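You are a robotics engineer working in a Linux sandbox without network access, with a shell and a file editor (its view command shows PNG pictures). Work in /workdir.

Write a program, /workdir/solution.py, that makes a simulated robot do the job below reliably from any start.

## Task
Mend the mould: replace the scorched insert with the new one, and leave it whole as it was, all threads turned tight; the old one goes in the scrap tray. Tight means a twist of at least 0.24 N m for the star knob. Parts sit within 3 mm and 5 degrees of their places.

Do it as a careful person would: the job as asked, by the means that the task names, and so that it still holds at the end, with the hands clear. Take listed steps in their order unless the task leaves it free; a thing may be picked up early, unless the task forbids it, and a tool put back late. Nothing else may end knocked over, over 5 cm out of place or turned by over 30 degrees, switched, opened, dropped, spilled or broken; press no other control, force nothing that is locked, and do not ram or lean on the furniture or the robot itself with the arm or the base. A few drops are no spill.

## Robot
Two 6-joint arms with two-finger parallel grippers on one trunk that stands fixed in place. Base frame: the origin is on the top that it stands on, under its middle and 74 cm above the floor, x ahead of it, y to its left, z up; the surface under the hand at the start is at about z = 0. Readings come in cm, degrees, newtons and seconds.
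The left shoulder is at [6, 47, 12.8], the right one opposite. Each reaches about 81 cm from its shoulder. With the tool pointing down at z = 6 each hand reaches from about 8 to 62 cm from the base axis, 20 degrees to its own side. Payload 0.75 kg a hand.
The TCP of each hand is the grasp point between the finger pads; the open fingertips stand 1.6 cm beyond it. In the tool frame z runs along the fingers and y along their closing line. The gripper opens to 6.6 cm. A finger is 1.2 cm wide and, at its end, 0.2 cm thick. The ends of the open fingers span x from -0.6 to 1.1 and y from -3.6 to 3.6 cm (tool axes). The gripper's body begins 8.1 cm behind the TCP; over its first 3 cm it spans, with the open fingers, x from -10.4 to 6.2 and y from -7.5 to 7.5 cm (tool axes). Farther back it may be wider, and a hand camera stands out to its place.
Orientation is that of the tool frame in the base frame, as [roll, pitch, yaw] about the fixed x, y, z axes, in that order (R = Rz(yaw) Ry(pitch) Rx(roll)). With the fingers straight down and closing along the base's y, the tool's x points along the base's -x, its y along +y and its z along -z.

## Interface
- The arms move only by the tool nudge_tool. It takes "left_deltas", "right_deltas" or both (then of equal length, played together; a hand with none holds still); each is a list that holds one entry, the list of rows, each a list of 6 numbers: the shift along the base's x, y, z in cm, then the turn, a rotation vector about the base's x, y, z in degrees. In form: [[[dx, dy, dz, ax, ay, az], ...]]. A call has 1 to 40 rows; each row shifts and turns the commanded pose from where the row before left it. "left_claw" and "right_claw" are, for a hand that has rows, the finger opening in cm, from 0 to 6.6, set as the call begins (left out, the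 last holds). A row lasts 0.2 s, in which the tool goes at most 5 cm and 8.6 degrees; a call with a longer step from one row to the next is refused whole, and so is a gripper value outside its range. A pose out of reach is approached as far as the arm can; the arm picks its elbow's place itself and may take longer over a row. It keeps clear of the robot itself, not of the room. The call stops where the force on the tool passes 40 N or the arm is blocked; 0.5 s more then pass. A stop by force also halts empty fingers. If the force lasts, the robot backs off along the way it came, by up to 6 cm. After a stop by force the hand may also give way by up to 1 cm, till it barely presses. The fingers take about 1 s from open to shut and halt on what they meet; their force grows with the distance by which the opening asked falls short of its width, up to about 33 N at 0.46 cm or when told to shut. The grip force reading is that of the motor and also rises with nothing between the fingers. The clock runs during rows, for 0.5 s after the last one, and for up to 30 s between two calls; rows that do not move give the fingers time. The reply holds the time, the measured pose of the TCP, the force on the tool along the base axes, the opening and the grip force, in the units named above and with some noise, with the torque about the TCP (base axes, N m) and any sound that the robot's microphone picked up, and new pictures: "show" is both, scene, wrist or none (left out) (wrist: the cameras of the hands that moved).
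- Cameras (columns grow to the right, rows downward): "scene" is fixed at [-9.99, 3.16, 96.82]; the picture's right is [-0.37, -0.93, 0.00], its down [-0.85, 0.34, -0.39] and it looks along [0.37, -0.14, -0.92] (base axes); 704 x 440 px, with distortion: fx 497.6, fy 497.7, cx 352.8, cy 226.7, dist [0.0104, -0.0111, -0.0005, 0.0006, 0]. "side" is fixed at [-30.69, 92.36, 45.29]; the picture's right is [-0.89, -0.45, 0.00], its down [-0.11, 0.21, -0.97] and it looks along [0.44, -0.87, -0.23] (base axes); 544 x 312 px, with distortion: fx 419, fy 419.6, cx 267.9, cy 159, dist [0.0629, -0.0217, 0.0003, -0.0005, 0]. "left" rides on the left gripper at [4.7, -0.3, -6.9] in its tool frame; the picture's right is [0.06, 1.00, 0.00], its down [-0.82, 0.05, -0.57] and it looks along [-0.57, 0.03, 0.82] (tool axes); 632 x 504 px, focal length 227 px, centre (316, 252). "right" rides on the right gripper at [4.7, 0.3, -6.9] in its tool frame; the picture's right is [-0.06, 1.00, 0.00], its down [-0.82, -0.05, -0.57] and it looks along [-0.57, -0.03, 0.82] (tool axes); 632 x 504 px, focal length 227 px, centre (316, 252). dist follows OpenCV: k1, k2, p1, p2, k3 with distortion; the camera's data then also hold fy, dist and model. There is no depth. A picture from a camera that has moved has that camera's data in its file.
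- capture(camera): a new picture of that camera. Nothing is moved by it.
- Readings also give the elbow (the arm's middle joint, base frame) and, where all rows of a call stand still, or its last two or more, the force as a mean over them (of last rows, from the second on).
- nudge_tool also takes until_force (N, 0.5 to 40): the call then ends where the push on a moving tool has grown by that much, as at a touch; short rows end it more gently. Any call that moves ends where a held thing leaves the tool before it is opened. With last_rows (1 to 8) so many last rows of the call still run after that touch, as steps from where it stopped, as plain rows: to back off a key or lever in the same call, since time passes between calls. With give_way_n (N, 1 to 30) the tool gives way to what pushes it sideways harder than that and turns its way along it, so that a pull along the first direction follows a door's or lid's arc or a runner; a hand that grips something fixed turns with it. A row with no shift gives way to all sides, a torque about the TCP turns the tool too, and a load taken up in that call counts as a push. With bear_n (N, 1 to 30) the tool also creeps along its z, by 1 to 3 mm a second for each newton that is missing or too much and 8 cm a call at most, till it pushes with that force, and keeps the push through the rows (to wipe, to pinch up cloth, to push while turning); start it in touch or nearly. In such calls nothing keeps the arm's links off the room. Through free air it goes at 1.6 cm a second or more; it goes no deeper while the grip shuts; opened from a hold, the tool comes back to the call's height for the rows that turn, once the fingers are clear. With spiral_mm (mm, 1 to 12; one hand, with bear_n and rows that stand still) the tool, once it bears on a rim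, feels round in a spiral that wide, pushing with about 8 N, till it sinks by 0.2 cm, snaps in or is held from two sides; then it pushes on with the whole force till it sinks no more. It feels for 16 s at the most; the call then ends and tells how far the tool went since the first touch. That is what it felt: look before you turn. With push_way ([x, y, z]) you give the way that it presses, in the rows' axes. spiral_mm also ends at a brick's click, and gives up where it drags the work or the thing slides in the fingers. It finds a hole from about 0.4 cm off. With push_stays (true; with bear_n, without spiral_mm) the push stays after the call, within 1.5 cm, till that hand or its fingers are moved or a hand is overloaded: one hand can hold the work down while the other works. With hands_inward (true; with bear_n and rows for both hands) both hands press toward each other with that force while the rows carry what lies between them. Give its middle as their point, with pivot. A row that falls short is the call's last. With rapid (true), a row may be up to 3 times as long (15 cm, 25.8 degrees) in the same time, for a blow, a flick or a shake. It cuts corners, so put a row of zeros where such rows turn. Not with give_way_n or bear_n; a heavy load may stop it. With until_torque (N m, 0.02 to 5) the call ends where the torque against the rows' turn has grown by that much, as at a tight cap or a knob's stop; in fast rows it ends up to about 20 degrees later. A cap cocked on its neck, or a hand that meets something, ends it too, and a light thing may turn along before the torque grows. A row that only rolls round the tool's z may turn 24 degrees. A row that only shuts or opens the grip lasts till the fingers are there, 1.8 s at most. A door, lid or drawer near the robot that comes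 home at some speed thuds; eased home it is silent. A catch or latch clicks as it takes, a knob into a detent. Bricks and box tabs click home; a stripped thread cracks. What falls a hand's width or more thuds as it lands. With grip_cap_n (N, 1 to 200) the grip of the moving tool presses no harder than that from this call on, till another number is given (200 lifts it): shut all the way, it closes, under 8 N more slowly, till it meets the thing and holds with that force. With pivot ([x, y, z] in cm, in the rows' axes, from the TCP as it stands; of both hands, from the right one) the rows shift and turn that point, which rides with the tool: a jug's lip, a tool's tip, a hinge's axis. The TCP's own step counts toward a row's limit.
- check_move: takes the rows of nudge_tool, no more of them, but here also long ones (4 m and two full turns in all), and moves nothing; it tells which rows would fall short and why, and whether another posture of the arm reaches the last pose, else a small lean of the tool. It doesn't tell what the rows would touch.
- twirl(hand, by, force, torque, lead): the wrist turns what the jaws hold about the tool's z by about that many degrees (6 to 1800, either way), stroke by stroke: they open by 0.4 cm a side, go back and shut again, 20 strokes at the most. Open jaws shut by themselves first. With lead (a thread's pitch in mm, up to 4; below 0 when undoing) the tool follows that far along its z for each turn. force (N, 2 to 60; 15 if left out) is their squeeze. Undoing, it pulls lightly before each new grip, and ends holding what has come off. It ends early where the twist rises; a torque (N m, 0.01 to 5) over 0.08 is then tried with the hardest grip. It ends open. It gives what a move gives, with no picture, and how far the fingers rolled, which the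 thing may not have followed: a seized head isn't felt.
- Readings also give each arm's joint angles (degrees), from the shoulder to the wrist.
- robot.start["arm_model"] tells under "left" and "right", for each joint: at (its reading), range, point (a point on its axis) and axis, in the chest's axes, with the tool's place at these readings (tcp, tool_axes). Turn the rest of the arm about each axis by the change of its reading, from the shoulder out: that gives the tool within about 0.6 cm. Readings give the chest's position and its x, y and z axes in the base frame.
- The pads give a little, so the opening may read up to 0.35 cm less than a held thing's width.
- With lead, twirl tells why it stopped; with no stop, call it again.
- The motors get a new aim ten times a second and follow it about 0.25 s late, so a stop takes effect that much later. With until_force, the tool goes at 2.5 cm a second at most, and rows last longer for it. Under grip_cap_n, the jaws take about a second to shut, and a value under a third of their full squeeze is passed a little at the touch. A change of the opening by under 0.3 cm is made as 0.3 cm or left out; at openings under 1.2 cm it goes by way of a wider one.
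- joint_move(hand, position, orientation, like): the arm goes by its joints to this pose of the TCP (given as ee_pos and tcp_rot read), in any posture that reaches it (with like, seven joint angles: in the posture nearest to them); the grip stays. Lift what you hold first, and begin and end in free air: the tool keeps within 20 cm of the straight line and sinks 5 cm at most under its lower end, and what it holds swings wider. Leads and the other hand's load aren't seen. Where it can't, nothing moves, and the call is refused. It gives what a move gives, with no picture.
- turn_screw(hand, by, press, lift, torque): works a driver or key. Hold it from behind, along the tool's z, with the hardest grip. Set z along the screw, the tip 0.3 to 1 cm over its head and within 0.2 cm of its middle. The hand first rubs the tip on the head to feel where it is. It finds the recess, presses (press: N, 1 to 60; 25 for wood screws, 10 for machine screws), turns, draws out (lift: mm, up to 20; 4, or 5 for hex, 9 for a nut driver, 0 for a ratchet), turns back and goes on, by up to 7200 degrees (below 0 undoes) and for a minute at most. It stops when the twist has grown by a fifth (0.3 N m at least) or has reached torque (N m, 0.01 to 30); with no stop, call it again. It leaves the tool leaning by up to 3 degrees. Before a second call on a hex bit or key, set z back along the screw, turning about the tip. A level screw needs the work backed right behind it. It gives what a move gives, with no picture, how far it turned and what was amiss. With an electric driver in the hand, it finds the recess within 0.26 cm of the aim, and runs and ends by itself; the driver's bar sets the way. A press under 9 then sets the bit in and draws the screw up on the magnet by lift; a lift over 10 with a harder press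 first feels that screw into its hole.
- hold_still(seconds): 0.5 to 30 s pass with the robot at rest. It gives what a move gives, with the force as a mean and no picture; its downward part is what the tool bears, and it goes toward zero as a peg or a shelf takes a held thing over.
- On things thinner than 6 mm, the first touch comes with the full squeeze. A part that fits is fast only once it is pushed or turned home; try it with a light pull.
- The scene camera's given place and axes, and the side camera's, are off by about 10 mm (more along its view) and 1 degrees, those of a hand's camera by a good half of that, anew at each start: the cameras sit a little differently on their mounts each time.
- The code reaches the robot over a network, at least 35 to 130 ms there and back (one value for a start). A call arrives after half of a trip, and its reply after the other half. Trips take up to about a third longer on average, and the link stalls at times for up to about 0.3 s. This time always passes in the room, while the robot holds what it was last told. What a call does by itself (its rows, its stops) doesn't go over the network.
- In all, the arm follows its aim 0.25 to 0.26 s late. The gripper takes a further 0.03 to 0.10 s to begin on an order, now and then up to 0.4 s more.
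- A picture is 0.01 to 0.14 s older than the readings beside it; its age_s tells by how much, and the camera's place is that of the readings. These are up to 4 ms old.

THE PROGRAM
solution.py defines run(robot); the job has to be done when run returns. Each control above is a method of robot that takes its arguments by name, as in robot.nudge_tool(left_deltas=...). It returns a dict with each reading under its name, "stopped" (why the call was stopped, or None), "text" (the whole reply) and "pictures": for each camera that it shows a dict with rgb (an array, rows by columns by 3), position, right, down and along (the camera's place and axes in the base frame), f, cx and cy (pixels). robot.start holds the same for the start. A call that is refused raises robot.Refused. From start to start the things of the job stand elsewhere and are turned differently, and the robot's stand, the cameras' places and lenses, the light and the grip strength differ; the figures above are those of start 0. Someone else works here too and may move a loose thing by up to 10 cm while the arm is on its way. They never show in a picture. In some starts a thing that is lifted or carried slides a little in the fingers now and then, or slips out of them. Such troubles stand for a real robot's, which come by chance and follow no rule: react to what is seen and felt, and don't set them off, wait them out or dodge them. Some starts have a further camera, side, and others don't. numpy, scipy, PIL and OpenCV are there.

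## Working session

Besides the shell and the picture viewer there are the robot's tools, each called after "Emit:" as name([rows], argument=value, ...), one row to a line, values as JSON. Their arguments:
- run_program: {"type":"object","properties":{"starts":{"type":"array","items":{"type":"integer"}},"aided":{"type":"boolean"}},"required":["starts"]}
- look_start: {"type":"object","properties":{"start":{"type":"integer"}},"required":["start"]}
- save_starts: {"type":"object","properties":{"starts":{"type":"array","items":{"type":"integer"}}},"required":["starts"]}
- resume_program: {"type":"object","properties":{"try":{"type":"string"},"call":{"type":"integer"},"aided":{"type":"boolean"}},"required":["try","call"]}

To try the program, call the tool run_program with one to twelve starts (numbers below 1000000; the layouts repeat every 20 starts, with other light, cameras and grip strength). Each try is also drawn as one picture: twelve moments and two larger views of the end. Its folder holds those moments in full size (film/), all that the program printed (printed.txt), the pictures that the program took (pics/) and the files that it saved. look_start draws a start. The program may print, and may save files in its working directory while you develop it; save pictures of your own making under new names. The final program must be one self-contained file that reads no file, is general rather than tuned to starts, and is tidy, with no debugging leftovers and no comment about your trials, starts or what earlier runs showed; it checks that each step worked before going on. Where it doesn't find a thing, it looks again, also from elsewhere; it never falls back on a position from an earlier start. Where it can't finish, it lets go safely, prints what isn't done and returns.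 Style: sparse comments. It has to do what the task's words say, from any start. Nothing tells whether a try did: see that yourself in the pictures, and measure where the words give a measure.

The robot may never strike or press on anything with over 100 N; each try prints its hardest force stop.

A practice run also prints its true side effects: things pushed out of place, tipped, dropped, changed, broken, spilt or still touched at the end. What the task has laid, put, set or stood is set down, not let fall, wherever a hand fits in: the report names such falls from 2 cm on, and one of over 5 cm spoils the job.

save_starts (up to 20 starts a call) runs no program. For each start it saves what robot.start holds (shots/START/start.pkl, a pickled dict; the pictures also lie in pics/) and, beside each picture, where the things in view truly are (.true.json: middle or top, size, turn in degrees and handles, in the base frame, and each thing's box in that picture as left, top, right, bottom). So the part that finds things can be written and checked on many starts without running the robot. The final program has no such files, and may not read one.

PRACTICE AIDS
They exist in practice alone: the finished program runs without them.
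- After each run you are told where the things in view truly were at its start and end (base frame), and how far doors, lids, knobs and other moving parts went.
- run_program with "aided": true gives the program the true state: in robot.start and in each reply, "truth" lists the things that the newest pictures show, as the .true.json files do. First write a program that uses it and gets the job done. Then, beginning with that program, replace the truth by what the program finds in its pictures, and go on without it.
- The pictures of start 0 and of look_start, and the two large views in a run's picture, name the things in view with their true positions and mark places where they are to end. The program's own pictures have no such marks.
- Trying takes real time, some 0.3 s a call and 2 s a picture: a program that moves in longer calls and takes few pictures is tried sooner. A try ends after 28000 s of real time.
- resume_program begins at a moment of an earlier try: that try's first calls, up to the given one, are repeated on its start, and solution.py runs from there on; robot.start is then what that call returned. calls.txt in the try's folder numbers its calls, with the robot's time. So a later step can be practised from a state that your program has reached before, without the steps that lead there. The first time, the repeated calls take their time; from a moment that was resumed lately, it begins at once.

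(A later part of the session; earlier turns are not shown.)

```bash
cd /workdir; python3 dev/rep.py 023 | cut -c1-190 | grep -v "inspect\|locate"
```

```text
== 023_start86  232   477 DONE
 107   219 lay star knob [  23.71   10.07    5.27    0.9     0.13 -154.5 ] tilt 0.66 level 5.25
 119   238 --- recover
 126   249 patches star knob [23.5  10.    6.35 10.5  40.5   1.1  13.   43.    1.1 ] [1.03 1.   1.  ]
 132   268 examine star knob [23.5  10.    6.35] [23.72  9.98  5.2   0.95  0.19 23.6 ] 0.96 0.57 271
 154   322 stood star knob [  15.61   15.56    0.     -0.     -0.   -179.59]
 169   346 lay new insert [   9.46   12.23    0.21    3.22  -10.32 -150.96] tilt 7.94 level 0.00
 184   371 --- recover
 189   378 patches new insert [ 9.5 12.5  1.1] [0.89]
 195   400 examine new insert [ 9.5 12.5  1.1] [ 9.22 12.53 -0.08  0.21  0.08 29.32] 0.23 0.59 492
 207   422 lay new insert [ 15.42  21.89   0.34   9.28 -15.51  57.23] tilt 17.33 level 0.00
 219   447 --- recover
 226   457 patches new insert [15.5 22.   1.1] [1.82]
 232   477 examine new insert [15.5 22.   1.1] [14.96 22.01  0.06 -0.25  0.77 57.04] 0.77 0.56 528
 232   477 stood new insert [14.96 22.01  0.    0.    0.   57.04]
== 023_start87 core.Trouble: a place is out of reach
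 110   222 lay star knob [17.12 -5.78  2.4   0.04 -0.09  2.71] tilt 0.10 level 2.40
 121   237 --- recover
 125   246 patches star knob [ 10.  -39.5   1.1  10.5 -40.    1.1  59.5  11.    1.1   9.5 -24.5   1.1] [1.   1.   0.86 0.76]
 131   263 examine star knob [ 10.  -39.5   1.1] [  8.31 -38.7    1.36 -59.7   73.11  80.42] 84.46 0.16 377
 137   292 examine star knob [14.72 -5.83  3.9 ] [ 15.78  -4.19   0.88  61.48  20.41 -76.77] 59.43 0.27 196
 139   316 patches star knob [  9.5 -39.5   1.1   9.5 -25.    1.1   2.    0.    1.1  18.5  -8.5   1.1] [2.   1.52 0.73 0.36]
 145   332 examine star knob [  9.5 -25.    1.1] [ 11.45 -23.58   1.26  31.68  37.61 -32.71] 48.46 0.20 249
 147   355 patches star knob [ 10.5 -38.5   1.1   9.5 -25.    1.1   2.    0.    1.1] [2.41 1.24 0.73]
 150   363 patches star knob [ 10.5 -38.5   1.1  12.   41.    1.1  12.5  41.5   1.1   3.5  38.    1.1] [2.41 1.   1.   1.  ]
 156   386 examine star knob [12.  41.   1.1] [ 15.25  40.26   1.62 -89.01  75.   129.22] 83.88 0.14 381
 159   401 patches star knob [ 10.5 -39.    1.1   9.5 -25.    1.1  59.  -44.    1.1  12.   41.    1.1] [3.29 1.06 1.   1.  ]
 162   409 patches star knob [ 10.5 -39.    1.1  10.   38.    1.1  12.5  40.5   1.1   9.5 -25.    1.1] [3.29 1.98 1.97 1.06]
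 168   432 examine star knob [10.  38.   1.1] [ 11.35  36.94   1.51 -87.    71.22 132.82] 80.36 0.13 369
 171   446 patches star knob [ 10.5 -39.    1.1  59.  -44.    1.1  10.   38.    1.1  12.5  40.5   1.1] [4.25 2.   1.98 1.97]
 177   465 examine star knob [ 59.  -44.    1.1] [ 58.81 -42.78   0.96  42.24  37.26 -46.48] 54.64 0.13 336
== 023_start88 core.Trouble: the star knob was not found
 118   235 lay new insert [ 18.77 -27.23   0.22 -16.64   2.06 167.61] tilt 11.37 level 0.00
 127   248 lower new insert -0.48 0.00
 133   255 --- recover
 140   268 patches new insert [ 18.5 -27.5   1.1] [1.64]
 146   283 examine new insert [ 18.5 -27.5   1.1] [ 18.28 -27.01  -0.07  -0.72  -0.37 169.04] 0.55 0.62 528
 146   283 stood new insert [ 18.28 -27.01   0.     0.     0.   169.05]
 163   319 lay star knob [22.78 22.55  0.03 -0.58 -0.49 17.9 ] tilt 0.75 level 0.00
 175   334 --- recover
 182   345 patches star knob [10.5 39.   1.1 24.  23.5  1.1 61.  44.   1.1] [2.   1.64 1.4 ]
 188   366 examine star knob [10.5 39.   1.1] [  9.37  38.48   1.44  81.41  31.34 -33.01] 85.68 0.19 379
 195   394 examine star knob [24.  23.5  1.1] [ 24.24  23.61   2.65 149.03 -61.67 -62.45] 137.11 0.27 380
 201   421 examine star knob [19.86 19.6   1.5 ] [ 22.59  23.63   1.61  91.57  37.92 -84.99] 87.19 0.11 306
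 203   430 patches star knob [ 9.  38.5  1.1 12.  41.   1.1 24.  24.   1.1 61.  45.5  1.1] [3.   3.   2.48 1.71]
 209   451 examine star knob [ 9.  38.5  1.1] [ 10.17  39.7    1.19  28.74  62.95 -41.62] 67.44 0.14 361
 216   482 examine star knob [12.  41.   1.1] [ 11.57  40.97   0.91  37.37  54.85 -20.11] 65.98 0.10 337
 218   492 patches star knob [10.  39.5  1.1 24.  24.   1.1 61.5 45.5  1.1  3.  -3.5  1.1] [4.   3.34 1.42 0.95]
 220   496 patches star knob [10.  39.5  1.1 24.  24.   1.1 61.5 45.5  1.1  2.  -4.   1.1] [5.   3.34 1.42 1.33]
 222   499 patches star knob [11.  40.   1.1 24.  24.   1.1 61.5 45.5  1.1  2.  -4.   1.1] [6.   4.15 1.42 1.33]
 224   503 patches star knob [11.  40.   1.1 23.5 24.   1.1 61.5 45.5  1.1  2.  -4.   1.1] [6.   4.31 1.42 1.33]
 226   508 patches star knob [11.  40.   1.1 24.  24.   1.1 61.5 45.5  1.1  2.  -4.   1.1] [7.   4.44 2.16 1.33]
 228   512 patches star knob [11.5 40.5  1.1 24.  23.5  1.1 62.  45.5  1.1  2.  -4.   1.1] [7.99 5.19 2.83 1.33]
 230   518 patches star knob [11.5 40.5  1.1 23.5 23.5  1.1 62.  45.5  1.1  2.  -4.   1.1] [7.99 5.98 2.83 1.33]
 232   523 patches star knob [11.5 40.5  1.1 23.5 23.5  1.1 62.  45.5  1.1  2.  -4.   1.1] [7.99 6.11 3.16 1.33]
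 235   532 patches star knob [11.5 40.5  1.1 23.5 24.   1.1 62.  45.5  1.1  1.  -0.5  1.1] [7.99 6.61 3.16 1.45]
 237   536 patches star knob [ 11.5  40.5   1.1  23.5  24.    1.1  62.   45.5   1.1  10.  -39.5   1.1] [7.99 7.35 3.16 2.  ]
 239   540 patches star knob [ 23.5  24.    1.1  11.5  40.5   1.1  62.   45.5   1.1  10.  -39.5   1.1] [8.1  7.99 3.16 2.  ]
== 023_start89  216   431 DONE
 108   222 lay star knob [ 25.28  15.86   0.41  15.38   6.75 164.94] tilt 11.54 level 0.00
 117   239 lower star knob -0.31 0.00
 123   246 --- recover
 130   258 patches star knob [65.5 42.   1.1 65.5 41.5  1.1 11.  40.   1.1 11.5 40.5  1.1] [1. 1. 1. 1.]
 132   265 examine star knob [65.5 42.   1.1] [63.88 42.18  0.89 26.98 58.27 42.95] 62.51 0.28 123
 138   287 examine star knob [23.96 12.96  1.5 ] [25.88 15.68  0.2   0.16 -0.31 54.23] 0.34 0.60 284
 138   287 stood star knob [ 25.88  15.68   0.     0.     0.   174.24]
 151   311 lay new insert [ 18.64 -18.16   0.31  24.03  -1.91 173.51] tilt 15.81 level 0.00
 163   328 --- recover
 170   342 patches new insert [ 18.5 -19.    1.1] [1.87]
 176   357 examine new insert [ 18.5 -19.    1.1] [ 18.46 -18.94  -0.01   0.1   -0.61  -5.  ] 0.62 0.56 528
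 189   380 lay new insert [ 29.09 -22.56   0.02   0.12   1.17  -3.31] tilt 1.18 level 0.00
 197   395 lower new insert -0.33 0.00
 203   402 --- recover
 210   415 patches new insert [ 29.  -22.5   1.1] [1.76]
 216   431 examine new insert [ 29.  -22.5   1.1] [ 28.95 -21.93  -0.02   1.03  -0.16  -2.62] 1.05 0.57 492
 216   431 stood new insert [ 28.95 -21.93   0.     0.     0.    -2.62]
== 023_start90  239   492 DONE
 109   221 lay star knob [21.99 26.42  0.07  1.72 -1.3  47.9 ] tilt 2.10 level 0.00
 123   239 --- recover
 130   249 patches star knob [14.5 44.   1.1 23.  27.   1.1] [2.   1.32]
 136   269 examine star knob [14.5 44.   1.1] [13.86 42.33  1.58 55.81 53.69  2.11] 77.44 0.16 369
 142   298 examine star knob [23.  27.   1.1] [ 22.5   27.46   2.89  80.17 112.34  -0.79] 138.01 0.29 375
 148   327 examine star knob [23.99 24.5   1.5 ] [23.18 26.94  0.3   0.7  -0.04 49.41] 0.68 0.57 278
 181   367 stood star knob [23.22 27.69  0.    0.    0.   59.37]
 195   385 lay new insert [ 24.13  -0.79   5.27   0.55   0.7  -57.85] tilt 0.85 level 5.25
 205   401 --- recover
 211   413 patches new insert [] []
 217   432 examine new insert [23.32  0.09  6.45] [ 24.09  -0.76   5.07  -0.94  -0.19 122.56] 0.78 0.60 436
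 239   492 stood new insert [ 15.52  -0.84   0.     0.     0.   -29.9 ]
== 023_start91  683  1378 DONE
 108   224 lay star knob [  28.55    7.49    5.26    0.37    0.03 -138.6 ] tilt 0.28 level 5.25
 120   242 --- recover
 125   251 patches star knob [28.5   7.5   6.35] [1.59]
 131   271 examine star knob [28.5   7.5   6.35] [ 29.54   7.7    7.87 153.14 -24.11 -54.92] 138.12 0.37 375
 134   304 sight left star knob [  29.39    7.38    8.1  -152.75  -58.4    60.17] 0.31 124
 136   306 sight left star knob [  29.44    7.42    8.13 -152.98  -57.82   59.94] 0.33 122
 168   356 examine star knob [37.85 18.83  1.65] [36.63 17.74  1.7   6.32 91.71 50.34] 88.05 0.43 363
 199   417 examine star knob [38.05 18.29  1.53] [ 39.05  18.53   2.85 153.03   7.56 -48.26] 140.18 0.31 381
 202   432 sight left star knob [ 39.07  18.43   2.93 128.03 -67.33 -26.12] 0.34 127
 204   434 sight left star knob [ 39.06  18.43   2.98 127.64 -67.79 -26.07] 0.27 128
 206   436 sight left star knob [ 39.06  18.41   3.1  128.53 -69.25 -24.93] 0.29 134
 232   478 examine star knob [38.2  18.57  1.62] [36.97 17.6   0.97 -5.13 58.71 52.58] 56.66 0.54 340
 262   534 examine star knob [37.97 20.12  1.76] [ 37.15  20.38   2.89  69.85 119.48  -0.  ] 138.40 0.31 383
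 265   547 sight left star knob [ 37.15  20.5    2.83 152.09  -1.03  49.68] 0.30 123
 267   549 sight left star knob [ 37.17  20.49   2.73 153.02  -1.23  48.2 ] 0.32 121
 269   552 sight left star knob [ 37.13  20.53   2.76 152.19  -1.33  48.6 ] 0.27 121
 292   594 examine star knob [37.91 20.1   1.72] [ 38.39  18.11   1.06 -31.26  62.79 116.16] 57.21 0.50 345
 326   650 examine star knob [37.85 19.92  1.83] [ 38.62  20.19   2.96 154.06   0.54 -46.67] 141.43 0.34 373
 326   650 trouble the star knob cannot be stood up
 332   664 sight left star knob [ 38.73  20.04   2.81 125.14 -71.91 -25.83] 0.22 127
 332   664 trouble the star knob is not where it was
 339   674 patches star knob [38.  19.5  1.1] [1.89]
 345   692 examine star knob [38.  19.5  1.1] [ 37.78  18.72   2.75 -74.55 129.32  48.16] 137.60 0.34 376
 348   704 sight left star knob [ 37.66  18.97   2.74 -75.51 130.39  47.31] 0.32 124
 350   706 sight left star knob [ 37.65  18.91   2.75 -76.08 130.22  47.09] 0.33 123
 352   709 sight left star knob [ 37.67  18.91   2.58 -76.62 131.04  46.54] 0.34 120
 375   755 examine star knob [37.84 21.48  1.76] [ 37.5   22.99   1.68  80.8   40.22 -42.02] 87.61 0.48 363
 406   814 examine star knob [36.59 21.31  1.76] [ 36.27  22.45   3.02  72.52 140.69  20.94] 154.73 0.33 389
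 411   829 sight left star knob [ 36.31  22.59   2.97 -85.98 135.89 -10.97] 0.32 114
 414   832 sight left star knob [ 36.31  22.58   2.97 -85.32 137.96 -11.04] 0.32 114
 441   884 examine star knob [36.57 23.01  1.65] [  38.47   23.54    1.78  120.93   -9.63 -122.82] 89.06 0.49 368
 473   949 examine star knob [36.56 23.16  1.63] [ 36.85  22.07   2.79 -75.17 129.13  47.06] 138.16 0.33 383
 476   961 sight left star knob [ 36.7   22.32   2.78 -76.05 129.92  46.49] 0.32 124
 478   963 sight left star knob [ 36.71  22.26   2.72 -76.58 130.46  46.49] 0.33 121
 503  1013 examine star knob [36.29 23.03  1.78] [ 36.81  24.73   1.83  93.05  17.95 -57.94] 89.41 0.46 373
 508  1030 sight left star knob [ 36.77  24.63   1.93  59.62 -68.38  34.85] 0.34 124
 535  1075 examine star knob [36.54 22.99  1.73] [ 37.61  24.61   3.06 157.34  44.65  -6.74] 163.02 0.36 387
 535  1075 trouble the star knob cannot be stood up
 570  1142 examine star knob [38.09 23.08  1.64] [ 38.2   20.93   0.91 -47.08  41.04  80.25] 56.89 0.49 344
 603  1202 examine star knob [38.15 21.38  1.84] [37.98 21.15  0.19 -0.14  0.07 24.11] 0.16 0.61 298
 603  1202 stood star knob [37.98 21.15  0.    0.    0.   24.11]
 615  1228 lay new insert [  11.16   10.21    0.4     5.68  -19.83 -145.41] tilt 15.47 level 0.00
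 630  1258 --- recover
 635  1265 patches new insert [12.  10.   1.1] [0.89]
 641  1289 examine new insert [12.  10.   1.1] [11.5  10.16  0.   -0.    0.33 33.9 ] 0.32 0.60 528
 654  1312 lay new insert [  7.62  10.58   0.56 -17.56 -15.11  77.31] tilt 21.42 level 0.00
 665  1337 lower new insert -0.87 0.00
 673  1346 --- recover
 679  1359 patches new insert [ 8.  10.   1.1] [0.93]
 683  1378 examine new insert [ 8.  10.   1.1] [ 7.32 10.42  0.23 -0.21 -0.07 77.66] 0.20 0.62 300
 683  1378 stood new insert [ 7.32 10.42  0.    0.    0.   77.66]
== 023_start92 core.Trouble: the new insert is out of reach
== 023_start93  279   592 DONE
 103   221 lay new insert [ 45.61 -16.14   0.07   1.65   3.12 -47.61] tilt 3.43 level 0.00
 118   248 --- recover
 125   259 patches new insert [ 46.  -16.    1.1] [1.84]
 131   276 examine new insert [ 46.  -16.    1.1] [ 45.67 -16.17  -0.01  -0.11   0.05 131.77] 0.10 0.67 522
 131   276 stood new insert [ 45.67 -16.17   0.     0.     0.   -48.23]
 145   304 lay star knob [  31.21   12.16    0.43  -19.07   -8.51 -130.1 ] tilt 16.63 level 0.00
 152   321 lower star knob 0.45 0.00
 158   328 --- recover
 165   341 patches star knob [30.  12.   1.1] [1.75]
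 171   360 examine star knob [30.  12.   1.1] [ 30.79  12.16   2.88 154.72 -22.02 -51.13] 140.67 0.33 379
 174   379 sight left star knob [  30.78   11.97    3.06 -155.25  -62.92   56.69] 0.14 128
 174   379 trouble the star knob is not where it was
 181   391 patches star knob [30.  11.5  1.1] [1.94]
 187   410 examine star knob [30.  11.5  1.1] [ 29.61  10.99   2.97 -54.55 139.74  43.33] 140.10 0.31 381
 190   436 sight left star knob [  30.57   11.38    2.88 -136.58  -53.5   -31.54] 0.30 122
 193   440 sight left star knob [  30.63   11.43    2.88 -137.18  -53.78  -31.62] 0.32 120
 196   443 sight left star knob [  30.66   11.45    2.98 -137.23  -53.81  -31.64] 0.31 118
 211   468 lower star knob -0.49 0
 224   497 examine star knob [30.32 18.51  1.06] [  31.67   19.12    1.8   107.6    35.5  -113.98] 88.06 0.47 364
 243   536 lower star knob 0.99 0
 255   559 examine star knob [28.25 18.05  2.59] [27.93 18.45  0.28  0.72  0.51 25.92] 0.88 0.60 285
 279   592 stood star knob [  27.53   18.51    0.     -0.     -0.   -149.84]
```

```bash
cd /workdir; ls; ls dev; wc -l dev/core.py dev/job.py dev/drive.py dev/mess.py; cat dev/core.py
```

```text
dev
m1.png
m2.png
pics
runs
shots
solution.py
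start0
W.pkl
__pycache__
a1.py
a2.py
b1.pkl
b1.py
b2.pkl
b2.py
b3.pkl
b3.py
core.py
core_old.py
core_v1.py
data.py
dbg.py
drive.py
exp.py
f0.py
f1.pkl
f1.py
fl0.pkl
job.py
job_v1.py
kin.py
lay.py
lg.py
mess.py
mont.py
off.py
plot.py
rect.py
refine.py
rep.py
t1.py
t2.py
t3.py
t4.py
t5.py
t6.py
t7.py
t8.py
t9.py
vis0.py
  717 dev/core.py
 1116 dev/job.py
   68 dev/drive.py
   49 dev/mess.py
 1950 total
import cv2
import numpy as np
from scipy.spatial import ConvexHull
from scipy.spatial.transform import Rotation

inv = np.linalg.inv
norm = np.linalg.norm


def note(*words):
    HOOK[0](*words)


HOOK = [lambda *words: None]


# ---------------------------------------------------------------- poses (cm, degrees)

def rot(vector):
    return Rotation.from_rotvec(vector, degrees=True).as_matrix()


def turn_of(R):
    return Rotation.from_matrix(R).as_rotvec(degrees=True)


def frame(p=(0, 0, 0), R=None):
    T = np.eye(4)
    T[:3, 3] = p
    if R is not None:
        T[:3, :3] = R
    return T


def twist(x):
    return frame(x[:3], rot(x[3:]))


def untwist(T):
    return np.r_[T[:3, 3], turn_of(T[:3, :3])]


def upright(x, y, z=0.0, yaw=0.0):
    return frame([x, y, z], rot([0, 0, yaw]))


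def hand_down(p, yaw, lean=0.0):
    """Fingers down; at yaw 0 they close along y and the camera looks ahead."""
    return frame(p, rot([0, 0, yaw]) @ rot([0, 180 + lean, 0]))


def apply(T, points):
    return np.asarray(points, float) @ T[:3, :3].T + T[:3, 3]


def shifted(T, by):
    return frame(T[:3, 3] + by, T[:3, :3])


def gap(A, B):
    """Shift and turn, in base axes, that take pose A to pose B."""
    return np.r_[B[:3, 3] - A[:3, 3], turn_of(B[:3, :3] @ A[:3, :3].T)]


def moved(T, x):
    return frame(T[:3, 3] + x[:3], rot(x[3:]) @ T[:3, :3])


def yaw_of(T):
    return np.degrees(np.arctan2(-T[0, 1], T[1, 1]))


def tilt_of(T):
    return np.degrees(np.arccos(np.clip(T[2, 2], -1, 1)))


def wrap(angle, period=360.0):
    return (angle + period / 2) % period - period / 2


# ---------------------------------------------------------------- shapes

class Prism:
    """An outline drawn up from z0 to z1."""

    def __init__(self, outline, z0, z1, smooth=False, step=0.3):
        self.outline, self.z0, self.z1, self.smooth, self.step = np.array(outline, float), z0, z1, smooth, step
        self.corners = np.vstack([np.c_[self.outline, np.full(len(outline), z)] for z in (z0, z1)])
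        self.planes, self.solid = planes_of(self.corners), z1 > z0 + 0.02

    def edges(self, eye):
        """Points and directions of the edges that face the eye."""
        a = self.outline
        along = np.roll(a, -1, 0) - a
        length = norm(along, axis=1)
        along = along / length[:, None]
        offset = ((eye[:2] - a) * np.c_[along[:, 1], -along[:, 0]]).sum(1)
        front = offset > 0
        span = np.arctan2(eye[2] - self.z0, offset) - np.arctan2(eye[2] - self.z1, offset)
        wide = front & (span > 0.014)
        count = np.maximum(1, (length / self.step).astype(int))
        side = np.repeat(np.arange(len(a)), count)
        share = (np.arange(len(side)) - np.repeat(np.cumsum(count) - count, count) + 0.5) / count[side]
        xy = a[side] + along[side] * (length[side] * share)[:, None]
        flat = np.c_[along[side], np.zeros(len(side))]
        top = front[side] | (eye[2] > self.z1)
        foot = wide[side] | (eye[2] < self.z0)
        points = [np.c_[xy, np.full(len(xy), self.z1)][top], np.c_[xy, np.full(len(xy), self.z0)][foot]]
        ways = [flat[top], flat[foot]]
        posts = (front != np.roll(front, 1)) if self.smooth else (wide | np.roll(wide, 1))
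        n = max(1, int((self.z1 - self.z0) / self.step))
        for corner in a[posts]:
            points.append(np.c_[np.tile(corner, (n, 1)), self.z0 + (np.arange(n) + 0.5) / n * (self.z1 - self.z0)])
            ways.append(np.tile([0, 0, 1.0], (n, 1)))
        return np.vstack(points), np.vstack(ways)


def planes_of(corners):
    return np.unique(np.round(ConvexHull(corners).equations, 6), axis=0)


def box(x, y, z0, z1, at=(0, 0), step=0.3):
    return Prism(np.array([[-1, -1], [1, -1], [1, 1], [-1, 1]]) * [x / 2, y / 2] + at, z0, z1, step=step)


def disc(radius, z0, z1, at=(0, 0), n=24, lobe=0.0):
    a = np.arange(n) * 2 * np.pi / n
    r = radius + lobe * np.cos(6 * a)
    return Prism(np.c_[r * np.cos(a), r * np.sin(a)] + at, z0, z1, smooth=True)


def ring(radius, z, at=(0, 0), n=16):
    return disc(radius, z - 0.01, z, at, n)


def placed(shape, T):
    return [Prism(p.outline @ T[:2, :2].T + T[:2, 3], p.z0 + T[2, 3], p.z1 + T[2, 3], p.smooth) for p in shape]


def bodies(shape, T):
    return [(T, prism) for prism in shape]


def distance_to(blocks, points):
    """How far the nearest of the points lies outside all these bodies."""
    return min((apply(inv(T), points) @ prism.planes[:, :3].T + prism.planes[:, 3]).max(1).min() for T, prism in blocks)


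def hidden(points, eye, planes, grow):
    """Which points have the convex body, grown by a margin, between them and the eye."""
    start = planes[:, :3] @ eye + planes[:, 3] - grow
    slope = (points - eye) @ planes[:, :3].T
    with np.errstate(divide='ignore', invalid='ignore'):
        t = -start / slope
    return np.where(slope < 0, t, 0).max(1).clip(0) < np.where(slope > 0, t, 1).min(1).clip(None, 1)


# Silhouette edges of one finger, from its inner face outward: ends, samples, bright side.
FINGER_EDGES = [
    ([0.643, 0.009, 1.568], [-0.117, -0.003, 1.545], 4, 1),
    ([0.855, 0.225, 1.390], [1.620, 1.880, -2.399], 14, -1),
    ([-0.255, 0.035, 1.274], [-2.513, 0.649, -4.921], 20, 1),
    ([0.508, 0.428, -1.894], [0.950, 0.616, -4.114], 8, 1),
    ([0.952, 0.615, -4.273], [1.596, 0.698, -4.968], 8, 1),
    ([-0.291, 1.238, -1.586], [-0.935, 2.001, -3.193], 8, -1),
    ([0.593, 0.762, -5.567], [1.699, 0.781, -5.562], 8, -1),
]
FINGER_BODY = np.array([[0.8, 0, 1.6], [-0.25, 0, 1.6], [0.8, 0.2, 1.6], [-0.25, 0.2, 1.6], [1.65, 1.95, -2.4],
                        [-1.5, 2, -3], [-2.6, 0.55, -5], [1.2, 0.45, -5], [1.9, 4.2, -4.4], [-2, 4.2, -4.4],
                        [1.9, 4.2, -7], [-2.6, 0.6, -7]])

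# Sections of a finger: z, least and greatest x, thickness.
FINGER_SECTIONS = [(1.6, -0.3, 0.8, 0.2), (0.9, -0.5, 1.0, 0.5), (0.3, -0.7, 1.1, 0.8), (-1, -1.1, 1.4, 1.4),
                   (-2.4, -1.5, 1.7, 2.1), (-3.4, -2, 1.8, 3.1), (-4.4, -2.6, 1.9, 4.2)]
HAND_BODY = np.array([[x, y, z] for z in (-8.1, -11) for x in np.linspace(-10.4, 6.2, 7) for y in np.linspace(-7.5, 7.5, 5)]
                     + [[x, y, z] for z in (-15, -20) for x in (-5, 5) for y in (-5, 5)] + [[0, 0, -5], [5.5, 0, -6]])


def finger_points(opening):
    return np.array([[x, side * (opening / 2 + out), z] for z, x0, x1, thickness in FINGER_SECTIONS
                     for side in (1, -1) for x in (x0, (x0 + x1) / 2, x1) for out in (0, thickness)])


STUDS, POCKETS = (7.4, -7.4), (4.2, 1.4, -1.4, -4.2)
POCKET_FLOOR, POCKET_RIM, PLATE_SEAT, KNOB_SEAT, STUD_TOP = 1.4, 2.6, 3.8, 5.25, 6.1
PITCH, THREAD, TRAY_FLOOR = 0.125, 2160, 0.4
BOLSTER = [box(9, 19, 0, POCKET_RIM)]
RIMS = [box(3.1, 2.3, POCKET_RIM - 0.01, POCKET_RIM, (0, y)) for y in POCKETS]
STUD = [disc(0.5, POCKET_RIM, 4.9, n=12), disc(0.4, 4.9, STUD_TOP - 0.05, n=12)]
INSERT = [box(2.2, 3.0, 0, 2.4, step=0.15), ring(0.5, 2.4, (0, 0.8)), ring(0.5, 2.4, (0, -0.8))]
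PLATE = [box(5.6, 18.4, 0, 1.45), disc(1.35, 1.45, 3.53), ring(1.21, 3.7, n=24), ring(0.475, 3.7, n=12),
         ring(0.56, 1.45, (0, STUDS[0])), ring(0.56, 1.45, (0, STUDS[1]))]
KNOB = [disc(1.585, 1.05, 2.05, n=60, lobe=0.1), disc(0.98, 0, 1.05), disc(0.51, 2.24, 2.25, n=6)]
ROUND_KNOB = [disc(1.6, 1.05, 2.05), disc(0.98, 0, 1.05)]
TRAY_RIM = [box(11.8, 8.8, 2.79, 2.8)]
TRAY = ([box(11.8, 8.8, 0, TRAY_FLOOR)] + [box(11.8, 0.7, 0, 2.8, (0, y)) for y in (-4.05, 4.05)]
        + [box(0.7, 8.8, 0, 2.8, (x, 0)) for x in (-5.55, 5.55)])


# ---------------------------------------------------------------- pictures

SLIDE = 60


class View:
    """A picture with its camera pose and the bodies that may hide things in it."""

    def __init__(self, picture):
        self.rgb, self.f, self.maps = picture['rgb'], picture['f'], None
        self.centre = np.array([picture['cx'], picture['cy']]) - 0.5
        self.size = np.array(self.rgb.shape[1::-1])
        axes = np.array([picture['right'], picture['down'], picture['along']]).T
        self.pose = frame(picture['position'], Rotation.from_matrix(axes).as_matrix())
        tone = np.log(cv2.GaussianBlur(self.rgb.astype(np.float32), (0, 0), 1.2) + 8)
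        self.tone = np.dstack([tone.mean(2), tone[..., 0] - tone[..., 2], tone[..., 1] - tone[..., 2]])
        colour = cv2.GaussianBlur(self.rgb.astype(np.float32), (0, 0), 0.7)
        r, g, b = colour.transpose(2, 0, 1)
        light = colour.mean(2) + 25
        self.features = np.dstack([np.log(light), (b - r) / light, (g - (r + b) / 2) / light])

    def place(self, tool, mount):
        body = FINGER_BODY + [0, self.opening / 2, 0]
        self.tool, self.pose = tool, tool @ mount
        self.fingers = [(tool, planes_of(body * [1, s, 1])) for s in (1, -1)]

    def pixels(self, local):
        return local[..., :2] / np.maximum(local[..., 2:], 0.1) * self.f + self.centre

    def project(self, points):
        return self.pixels(apply(inv(self.pose), points))

    def rays(self, uv):
        uv = np.asarray(uv, float)
        return np.concatenate([(uv - self.centre) / self.f, np.ones(uv.shape[:-1] + (1,))], -1) @ self.pose[:3, :3].T

    def on_level(self, uv, z):
        ray, eye = self.rays(uv), self.pose[:3, 3]
        return eye + ray * ((z - eye[2]) / np.minimum(ray[..., 2:], -1e-3))

    def sees(self, points, blocks=(), margin=5):
        """Which base-frame points lie in the picture with nothing known before them."""
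        local = apply(inv(self.pose), points)
        uv = self.pixels(local)
        ok = (local[:, 2] > 2) & (uv > margin).all(1) & (uv < self.size - 1 - margin).all(1)
        for T, planes in self.fingers + [(T, prism.planes) for T, prism in blocks if prism.solid]:
            back = inv(T)
            ok[ok] = ~hidden(apply(back, points[ok]), apply(back, self.pose[:3, 3]), planes, 0.12)
        return ok

    def tones(self, points, blocks=()):
        """Brightness, redness and greenness at these points; nan where they are not seen."""
        flat = points.reshape(-1, 3)
        seen = self.sees(flat, blocks)
        u, v = np.round(self.project(flat[seen])).astype(int).T
        tones = np.full(flat.shape, np.nan)
        tones[seen] = self.tone[v, u]
        return tones.reshape(points.shape)

    def across(self, uv, normal, reach):
        """Change of the features along each normal, in half-pixel steps."""
        d = np.arange(-reach - 1, reach + 1.01, 0.5)
        tangent = np.c_[-normal[:, 1], normal[:, 0]]
        total = 0
        for k in (-1.5, 0, 1.5):
            at = ((uv + k * tangent)[:, None] + d[None, :, None] * normal[:, None]).astype(np.float32)
            total = total + cv2.remap(self.features, at[..., 0], at[..., 1], cv2.INTER_LINEAR,
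                                      borderMode=cv2.BORDER_REPLICATE)
        return d[2:-2], (total[:, 3:-1] - total[:, 1:-3]) / 3


def seen_edges(view, shape, T, blocks):
    eye = apply(inv(T), view.pose[:3, 3])
    edges = [prism.edges(eye) for prism in shape]
    points, ways = (np.vstack(part) for part in zip(*edges))
    owner = np.repeat(np.arange(len(shape)), [len(e[0]) for e in edges])
    ok = view.sees(apply(T, points), blocks)
    for k, prism in enumerate(shape):
        if prism.solid:
            test = ok & (owner != k)
            ok[test] = ~hidden(points[test], eye, prism.planes, -0.01)
    return points[ok], ways[ok]


def edge_normals(project, points, ways):
    uv = project(points)
    tangent = project(points + 0.01 * ways) - uv
    tangent /= norm(tangent, axis=1)[:, None] + 1e-12
    return uv, np.c_[tangent[:, 1], -tangent[:, 0]]


def nearest_peak(d, change, sigma):
    strength = (change / (change + 0.06)) ** 2
    peak = np.zeros_like(strength)
    peak[:, 1:-1] = (change[:, 1:-1] >= change[:, 2:]) & (change[:, 1:-1] > change[:, :-2])
    score = peak * strength * np.exp(-0.5 * (d / sigma) ** 2)
    k, i = np.clip(score.argmax(1), 1, len(d) - 2), np.arange(len(change))
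    a, b, c = change[i, k - 1], change[i, k], change[i, k + 1]
    return d[k] + 0.25 * np.clip((c - a) / np.maximum(2 * b - a - c, 1e-6), -1, 1), strength[i, k] * (score[i, k] > 0)


def robust_step(J, offset, weight, sigma, prior, x):
    step = np.zeros(len(x))
    for _ in range(6):
        w = weight / (1 + ((offset - J @ step) / (0.5 * sigma)) ** 2) / sigma ** 2
        H = J.T @ (J * w[:, None]) + prior
        step = np.linalg.solve(H, J.T @ (w * offset) - prior @ x)
    return step, float((weight * (abs(offset - J @ step) < 1)).mean())


class Fit:
    def __init__(self, pose, match=0.0, count=0, cost=0.0):
        self.pose, self.match, self.count = pose, match, count
        self.cost, self.support = cost, (match - 0.15) * count
        self.score = 0.2 * match * min(count, 200) - 3 * np.log1p(cost / 6)


def fit_shape(view, shape, guess, spread, blocks=(), start=None, about=None, sigmas=(5, 3.5, 2.5, 1.5, 1, 1)):
    """Lay the shape's edges on those of the picture. Spread holds in the axes and at the origin of `about`."""
    about = guess if about is None else about
    rest = inv(about) @ guess
    x = np.zeros(6) if start is None else untwist(inv(about) @ start @ inv(rest))
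    prior = np.diag(np.array(spread, float) ** -2)
    for sigma in sigmas:
        T, *nearby = (about @ twist(x + 1e-3 * e) @ rest for e in np.eye(7, 6, -1))
        points, ways = seen_edges(view, shape, T, blocks)
        if len(points) < 12:
            return Fit(guess)
        uv, normal = edge_normals(lambda P: view.project(apply(T, P)), points, ways)
        d, change = view.across(uv, normal, int(2.5 * sigma + 1))
        J = np.array([((view.project(apply(N, points)) - uv) * normal).sum(1) for N in nearby]).T * 1e3
        step, match = robust_step(J, *nearest_peak(d, norm(change, axis=2), sigma), sigma, prior, x)
        x = x + step
    return Fit(about @ twist(x) @ rest, match, len(J), float(x @ prior @ x))


def fit_jointly(views, shape, pose, middle, blocks):
    """The pose on which several pictures agree; each camera's own pose may be a little off."""
    for turn, sigmas in ((8, (5, 3.5)), (5, (3.5, 2.5)), (3, (2.5, 1.5)), (2, (2.5, 1.5, 1, 1))):
        about = pose @ frame(middle)
        fits = [fit_shape(view, shape, pose, [0.25] * 3 + [turn] * 3, blocks, None, about, sigmas) for view in views]
        counts = np.array([fit.count for fit in fits]) + 1e-6
        changes = np.array([gap(about, fit.pose @ frame(middle)) for fit in fits])
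        pose = moved(about, np.average(changes, 0, counts)) @ inv(frame(middle))
    cost = np.average([fit.cost for fit in fits], 0, counts)
< truncated lines 402-472 >
...0, view.opening / 2, 0]
        return np.vstack([points * mirror, points])

    def normals(view, x):
        uv, normal = edge_normals(lambda P: view.pixels(apply(inv(moved(nominal, x)), P)), outline(view), ways)
        return uv, normal * np.r_[bright, -bright][:, None]

    view = views[0]
    light = cv2.GaussianBlur(view.features[..., 0], (0, 0), 2.5)
    grid = np.mgrid[-1.8:1.9:0.2, -1.6:1.7:0.2, -1.8:1.9:0.3].reshape(3, -1).T
    uv = view.pixels((outline(view) - nominal[:3, 3] - grid[:, None]) @ nominal[:3, :3])
    normal = normals(view, np.zeros(6))[1]
    out, into = (np.clip(uv + k * normal, 0, view.size - 1).astype(int) for k in (4, -4))
    contrast = np.clip(light[out[..., 1], out[..., 0]] - light[into[..., 1], into[..., 0]], -0.3, 0.3).mean(1)
    x = np.r_[grid[contrast.argmax()], 0, 0, 0]
    for sigma in (6, 4, 3, 2, 1.5, 1, 1):
        J, offset, weight = [], [], []
        for view in views:
            uv, normal = normals(view, x)
            d, change = view.across(uv, normal, int(2.5 * sigma + 1))
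            at, strength = nearest_peak(d, 0.5 * np.maximum(change[..., 0], 0), sigma)
            J.append(np.array([((normals(view, x + 1e-3 * e)[0] - uv) * normal).sum(1) for e in np.eye(6)]).T * 1e3)
            offset.append(at)
            weight.append(strength * ((uv > 4) & (uv < view.size - 5)).all(1))
        step, match = robust_step(np.vstack(J), np.concatenate(offset), np.concatenate(weight), sigma,
                                  np.diag(spread ** -2), x)
        x = x + step
    return moved(nominal, x), match


# ---------------------------------------------------------------- arms

class Chain:
    """Kinematics of one arm."""
    JOINTS = [0, 1, 3, 4, 5, 6]

    def __init__(self, model, chest):
        self.zero = np.array(model['at'])[self.JOINTS]
        self.limits = np.array(model['range'])[self.JOINTS]
        self.points = apply(chest, np.array(model['point'])[self.JOINTS])
        axes = np.array(model['axis'])[self.JOINTS] @ chest[:3, :3].T
        self.axes = axes / norm(axes, axis=1)[:, None]
        self.tool = chest @ frame(model['tcp'], Rotation.from_matrix(np.array(model['tool_axes']).T).as_matrix())

    def forward(self, q):
        T, axes, points = np.eye(4), [], []
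        for axis, point, R in zip(self.axes, self.points, rot(self.axes * (q - self.zero)[:, None])):
            axes.append(T[:3, :3] @ axis)
            points.append(apply(T, point))
            T = T @ frame(point - R @ point, R)
        T = T @ self.tool
        return T, np.c_[np.radians(np.cross(axes, T[:3, 3] - np.array(points))), axes].T

    def solve(self, goal, q):
        """Joint angles for the pose, near q; None if it is out of reach."""
        for _ in range(60):
            T, J = self.forward(q)
            miss = gap(T, goal)
            if abs(miss).max() < 2e-3:
                return q
            step = J.T @ np.linalg.solve(J @ J.T + 1e-5 * np.eye(6), miss)
            q = q + step * min(1, 15 / abs(step).max())
        return None


class Trouble(Exception):
    pass


class Arm:
    """One arm. `read` is what its motors tell, `pose` where the hand truly is."""
    LEAST = np.array([[-0.8, -1.5, -1.5, -0.6, -0.8, -0.8], [0.6, 2.5, 1.0, 0.5, 0.6, 0.6]])
    WIDTH = np.array([[0.1, 1.0, 0.3, 0.05, 0.15, 0.1], [0.6, 4.5, 1.6, 0.4, 0.9, 0.7]])

    def __init__(self, robot, name):
        start = robot.start
        self.robot, self.name, self.side = robot, name, 1 if name == 'left' else -1
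        self.chain = Chain(start['arm_model'][name], frame(start['chest position'], np.array(start['chest axes']).T))
        self.error = np.zeros(6)
        self.take(start)
        self.command, self.aimed, self.meant, self.home = self.read, self.q, self.q, self.q
        self.least, self.width = np.array([[-0.1, 0.15, -0.25, -0.05, -0.1, -0.15], [0.3, 2.6, 1.0, 0.15, 0.5, 0.3]])
        self.drag, self.synced, self.parked = {1: 3.3, -1: 2.0}, False, False
        self.held, self.hold, self.gripped, self.weight, self.bare, self.located = None, None, 0.0, 0.0, None, False
        s, self.rest = self.side, hand_down([18, 33 * self.side, 20], -30 * self.side)
        axes = np.array([[0.06 * s, 0.998, 0], [-0.8165, 0.049 * s, -0.5753], [-0.5742, 0.0345 * s, 0.818]]).T
        self.mount = frame([4.7, -0.3 * s, -6.87], Rotation.from_matrix(axes).as_matrix())

    def take(self, reply):
        value = lambda key: reply[self.name + '_' + key]
        self.reply = reply
        self.read = frame(value('ee_pos'), Rotation.from_euler('xyz', value('tcp_rot'), degrees=True).as_matrix())
        angles = np.array(value('joint angles'))[Chain.JOINTS]
        exact = self.chain.solve(self.read, angles)
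        self.q = angles if exact is None else exact
        self.opening = value('gripper_width')
        self.force = np.array(reply.get(self.name + '_mean force', value('contact_force')))
        self.twist = np.array(value('moment')) @ self.read[:3, 2]
        # The upward push as the shoulder feels it at the wrist, free of the elbow's friction.
        lever = self.chain.forward(self.q)[1][:, 1]
        lever = lever[:3] - np.cross(np.radians(lever[3:]), 20 * self.read[:3, 2])
        self.push = lever @ self.force / lever[2]
        return reply

    @property
    def pose(self):
        return moved(self.read, self.error)

    def reading_for(self, pose):
        return frame(pose[:3, 3] - self.error[:3], rot(-self.error[3:]) @ pose[:3, :3])

    def look(self):
        reply = self.robot.nudge_tool(show='wrist', **{self.name + '_deltas': [[[0.0] * 6]]})
        view = View(self.take(reply)['pictures'][self.name])
        view.opening, view.arm, view.read = self.opening, self, self.read
        view.place(self.pose, self.mount)
        return view

    def send(self, rows, claw=None, **options):
        if claw is not None:
            options[self.name + '_claw'] = float(claw)
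        for k in range(0, len(rows), 40):
            self.take(self.robot.nudge_tool(**{self.name + '_deltas': [rows[k:k + 40]]}, **options))
            if self.reply['stopped']:
                note('stopped', self.reply['stopped'])
                self.unsync()
            if self.held and self.opening < self.gripped - 0.6:
                raise self.let_go().missing('slipped out of the fingers')
            if self.reply['stopped']:
                return False
        return True

    def unsync(self):
        self.command, self.aimed, self.meant, self.synced = self.read, self.q, self.q, False

    def let_go(self):
        thing = self.held
        thing.pose, self.held, self.weight = self.pose @ self.hold, None, 0.0
        return thing

    def play(self, poses, still=1, **options):
        """Command the readings in turn."""
        rows = []
        for pose in poses:
            step = gap(self.command, pose)
            n = int(max(norm(step[:3]) / 4.8, norm(step[3:]) / 8.3)) + 1
            rows += [list(map(float, step / n))] * n
            self.command = pose
        return self.send(rows + [[0.0] * 6] * still, **options)

    def sync(self):
        """Make the commanded pose known again, in free air."""
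        if not self.synced:
            aimed = self.q - np.mean(self.lags(self.read), 0)
            T = self.chain.forward(aimed)[0]
            angles = Rotation.from_matrix(T[:3, :3]).as_euler('xyz', degrees=True)
            try:
                self.take(self.robot.joint_move(hand=self.name, position=T[:3, 3].tolist(), orientation=angles.tolist(),
                                                like=np.insert(aimed, 2, 0).tolist()))
                self.command, self.aimed, self.meant, self.synced = T, aimed, self.q, True
            except self.robot.Refused as e:
                note('sync refused', e)

    def reach(self, read, q):
        """Joint angles within their ranges for this reading, or None."""
        roll = turn_of(self.chain.forward(q)[0][:3, :3].T @ read[:3, :3])[2]
        q = self.chain.solve(read, q - [0, 0, 0, 0, 0, roll * self.side])
        if q is None:
            return None
        q = np.r_[q[:5], wrap(q[5])]
        within = ((q > self.chain.limits[:, 0] + 3) & (q < self.chain.limits[:, 1] - 3)).all()
        return q if within and q[4] > 15 and abs(q[3]) < 110 else None

    def reaches(self, pose, back=7):
        """Whether the hand gets there, and that far back from it, without stretching."""
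        found = (self.reach(self.reading_for(pose @ frame([0, 0, -z])), self.home) for z in {0, back})
        return all(q is not None and 28 < q[2] < 150 and q[4] > 25 for q in found)

    def distance(self, pose):
        return norm(pose[:2, 3] - self.chain.points[1, :2])

    def facing(self, pose):
        """The yaw at which the last joint stands in the middle of its range there."""
        return np.angle(complex(*(pose[:2, 3] - self.chain.points[1, :2])), deg=True)

    def path(self, goals, q, speed):
        """Joint angles along straight lines through true poses."""
        here, path = self.chain.forward(q)[0], []
        for goal in map(self.reading_for, goals):
            end = self.reach(goal, q)
            if end is None:
                raise Trouble('a place is out of reach')
            roll = np.array([0, 0, (q[5] - end[5]) * self.side])
            way = gap(here, goal @ frame(R=rot(-roll)))
            n = int(max(norm(way[:3]) / speed, (norm(way[3:]) + norm(roll)) / 7.5)) + 1
            for k in range(1, n + 1):
                q = self.chain.solve(moved(here, way * k / n) @ frame(R=rot(roll * k / n)), q)
                if q is None:
                    raise Trouble('a place is out of reach')
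                path.append(q)
            here = goal
        return path

    def lags(self, pose):
        """How far each joint trails its command after turning up, and after turning down."""
        width, weight = self.width.copy(), self.weight
        width[1] *= (self.distance(pose) + 1.2 * weight) / 50
        low = self.least + [0, 0.2 * weight, 0, 0, 0, 0]
        return low, low + width

    def go(self, *goals, speed=2.0, blind=False, **options):
        """Move through true poses, taking up each joint's play on the way.
        A blind move goes on from the last goal, wherever the hand has got to."""
        q = before = self.meant if blind else self.q
        lag, poses = q - self.aimed, []
        for after in self.path(goals, q, speed):
            last, q = after - q, after
            edge = np.where(last > 0, *self.lags(self.chain.forward(q)[0]))
            lag = lag + np.clip(abs(last) / 0.1, 0, 1) * (edge - lag)
            poses.append(self.chain.forward(q - lag)[0])
        self.aimed, self.meant = q - lag, q
        done = self.play(poses, **options)
        if done and not blind:
            self.learn(self.q - before, last)
        return done

    def learn(self, travel, last):
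        """After a free move each joint rests at one end of its play, against its friction."""
        lag, (low, high) = self.q - self.aimed, self.lags(self.read)
        way = np.where((abs(travel).max() > 6) & (abs(last) > 0.15), np.sign(last), np.sign(travel) * (abs(travel) > 0.2))
        note('learn', self.name, self.q, travel, last, lag, low, high, self.weight, self.push)
        rate = np.array([0.4, 0.7, 0.5, 0.4, 0.4, 0.4])
        up = rate * (lag - low) * ((way > 0) | (lag < low))
        down = rate * (lag - high) * ((way < 0) | (lag > high))
        self.least = np.clip(self.least + up, *self.LEAST)
        self.width = np.clip(self.width + (down - up * [1, 0, 1, 1, 1, 1]) * self.width / (high - low), *self.WIDTH)
        if abs(last[1]) > 0.3:
            way = -int(np.sign(last[1]))
            drag = -way * (self.push + self.weight) * self.distance(self.read) / 50
            self.drag[way] += 0.4 * (np.clip(drag, 0, 10) - self.drag[way])

    def shift(self, *steps):
        """Move by plain shifts, as far as the arm can."""
        self.play([shifted(self.command, way) for way in np.cumsum(steps, 0)])
        aimed = self.chain.solve(self.command, self.q)
        self.aimed, self.meant, self.synced = self.q if aimed is None else aimed, self.q, False

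    def seek(self):
        """Feel round for a hole under the held part, and push it in."""
        self.relax()
        self.send([[0.0] * 6] * 2, bear_n=8, spiral_mm=3)
        self.unsync()

    def relax(self):
        """Stop pressing on whatever the hand touches, without moving."""
        low, high = self.lags(self.read)
        self.aimed, self.meant = self.q - np.clip(self.q - self.aimed, 0.8 * low + 0.2 * high, 0.2 * low + 0.8 * high), self.q
        self.play([self.chain.forward(self.aimed)[0]])

    def feel(self, height, firm=4.5, step=0.2):
        """Creep straight up or down to this height; False if something holds the hand back first."""
        self.meant = self.q
        goal, way = self.pose, 1 if height > self.pose[2, 3] else -1
        for _ in range(int(abs(height - goal[2, 3]) / step) + 10):
            goal = shifted(goal, [0, 0, way * step])
            self.go(goal, blind=True, still=2)
            resistance = -way * (self.push + self.weight) - self.drag[way] * 50 / self.distance(self.read)
            note('  feel', self.name, way, gap(goal, self.pose), 'z', self.pose[2, 3], 'res', resistance, 'F', self.force)
            if resistance > firm:
                break
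            if way * (height - self.pose[2, 3]) < 0.05:
                return True
        return False

    def settle(self, goal, across=0.06, height=0.12, angle=0.8, tries=12):
        """Correct until the hand rests within the limits; the joints stick and slip."""
        for k in range(tries + 1):
            miss = gap(self.pose, goal)
            ease = 1 + max(0, k - 5) / 6
            if norm(miss[:2]) < across * ease and abs(miss[2]) < height * ease and norm(miss[3:]) < angle * ease:
                note('settled', self.name, k, miss)
                return True
            if k < tries:
                self.go(goal)
        note('unsettled', self.name, miss)
        return False

    def roll(self, by, step=23.5, **options):
        """Turn the last joint alone; positive is anticlockwise from above."""
        n, axis = int(abs(by) / step) + 1, -self.command[:3, 2]
        self.command = frame(self.command[:3, 3], rot(axis * by) @ self.command[:3, :3])
        change = np.r_[0, 0, 0, 0, 0, by * self.side]
        self.aimed, self.meant = self.aimed + change, self.meant + change
        return self.send([[0.0, 0.0, 0.0] + (axis * by / n).tolist()] * n + [[0.0] * 6], **options)

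    def claw(self, opening):
        self.play([], claw=opening)
        return self.opening

    def outline(self):
        """Points on the outside of the hand and of what it holds, in the tool frame."""
        points = np.vstack([finger_points(self.opening), HAND_BODY])
        return np.vstack([points, apply(self.hold, self.held.points)]) if self.held else points
```

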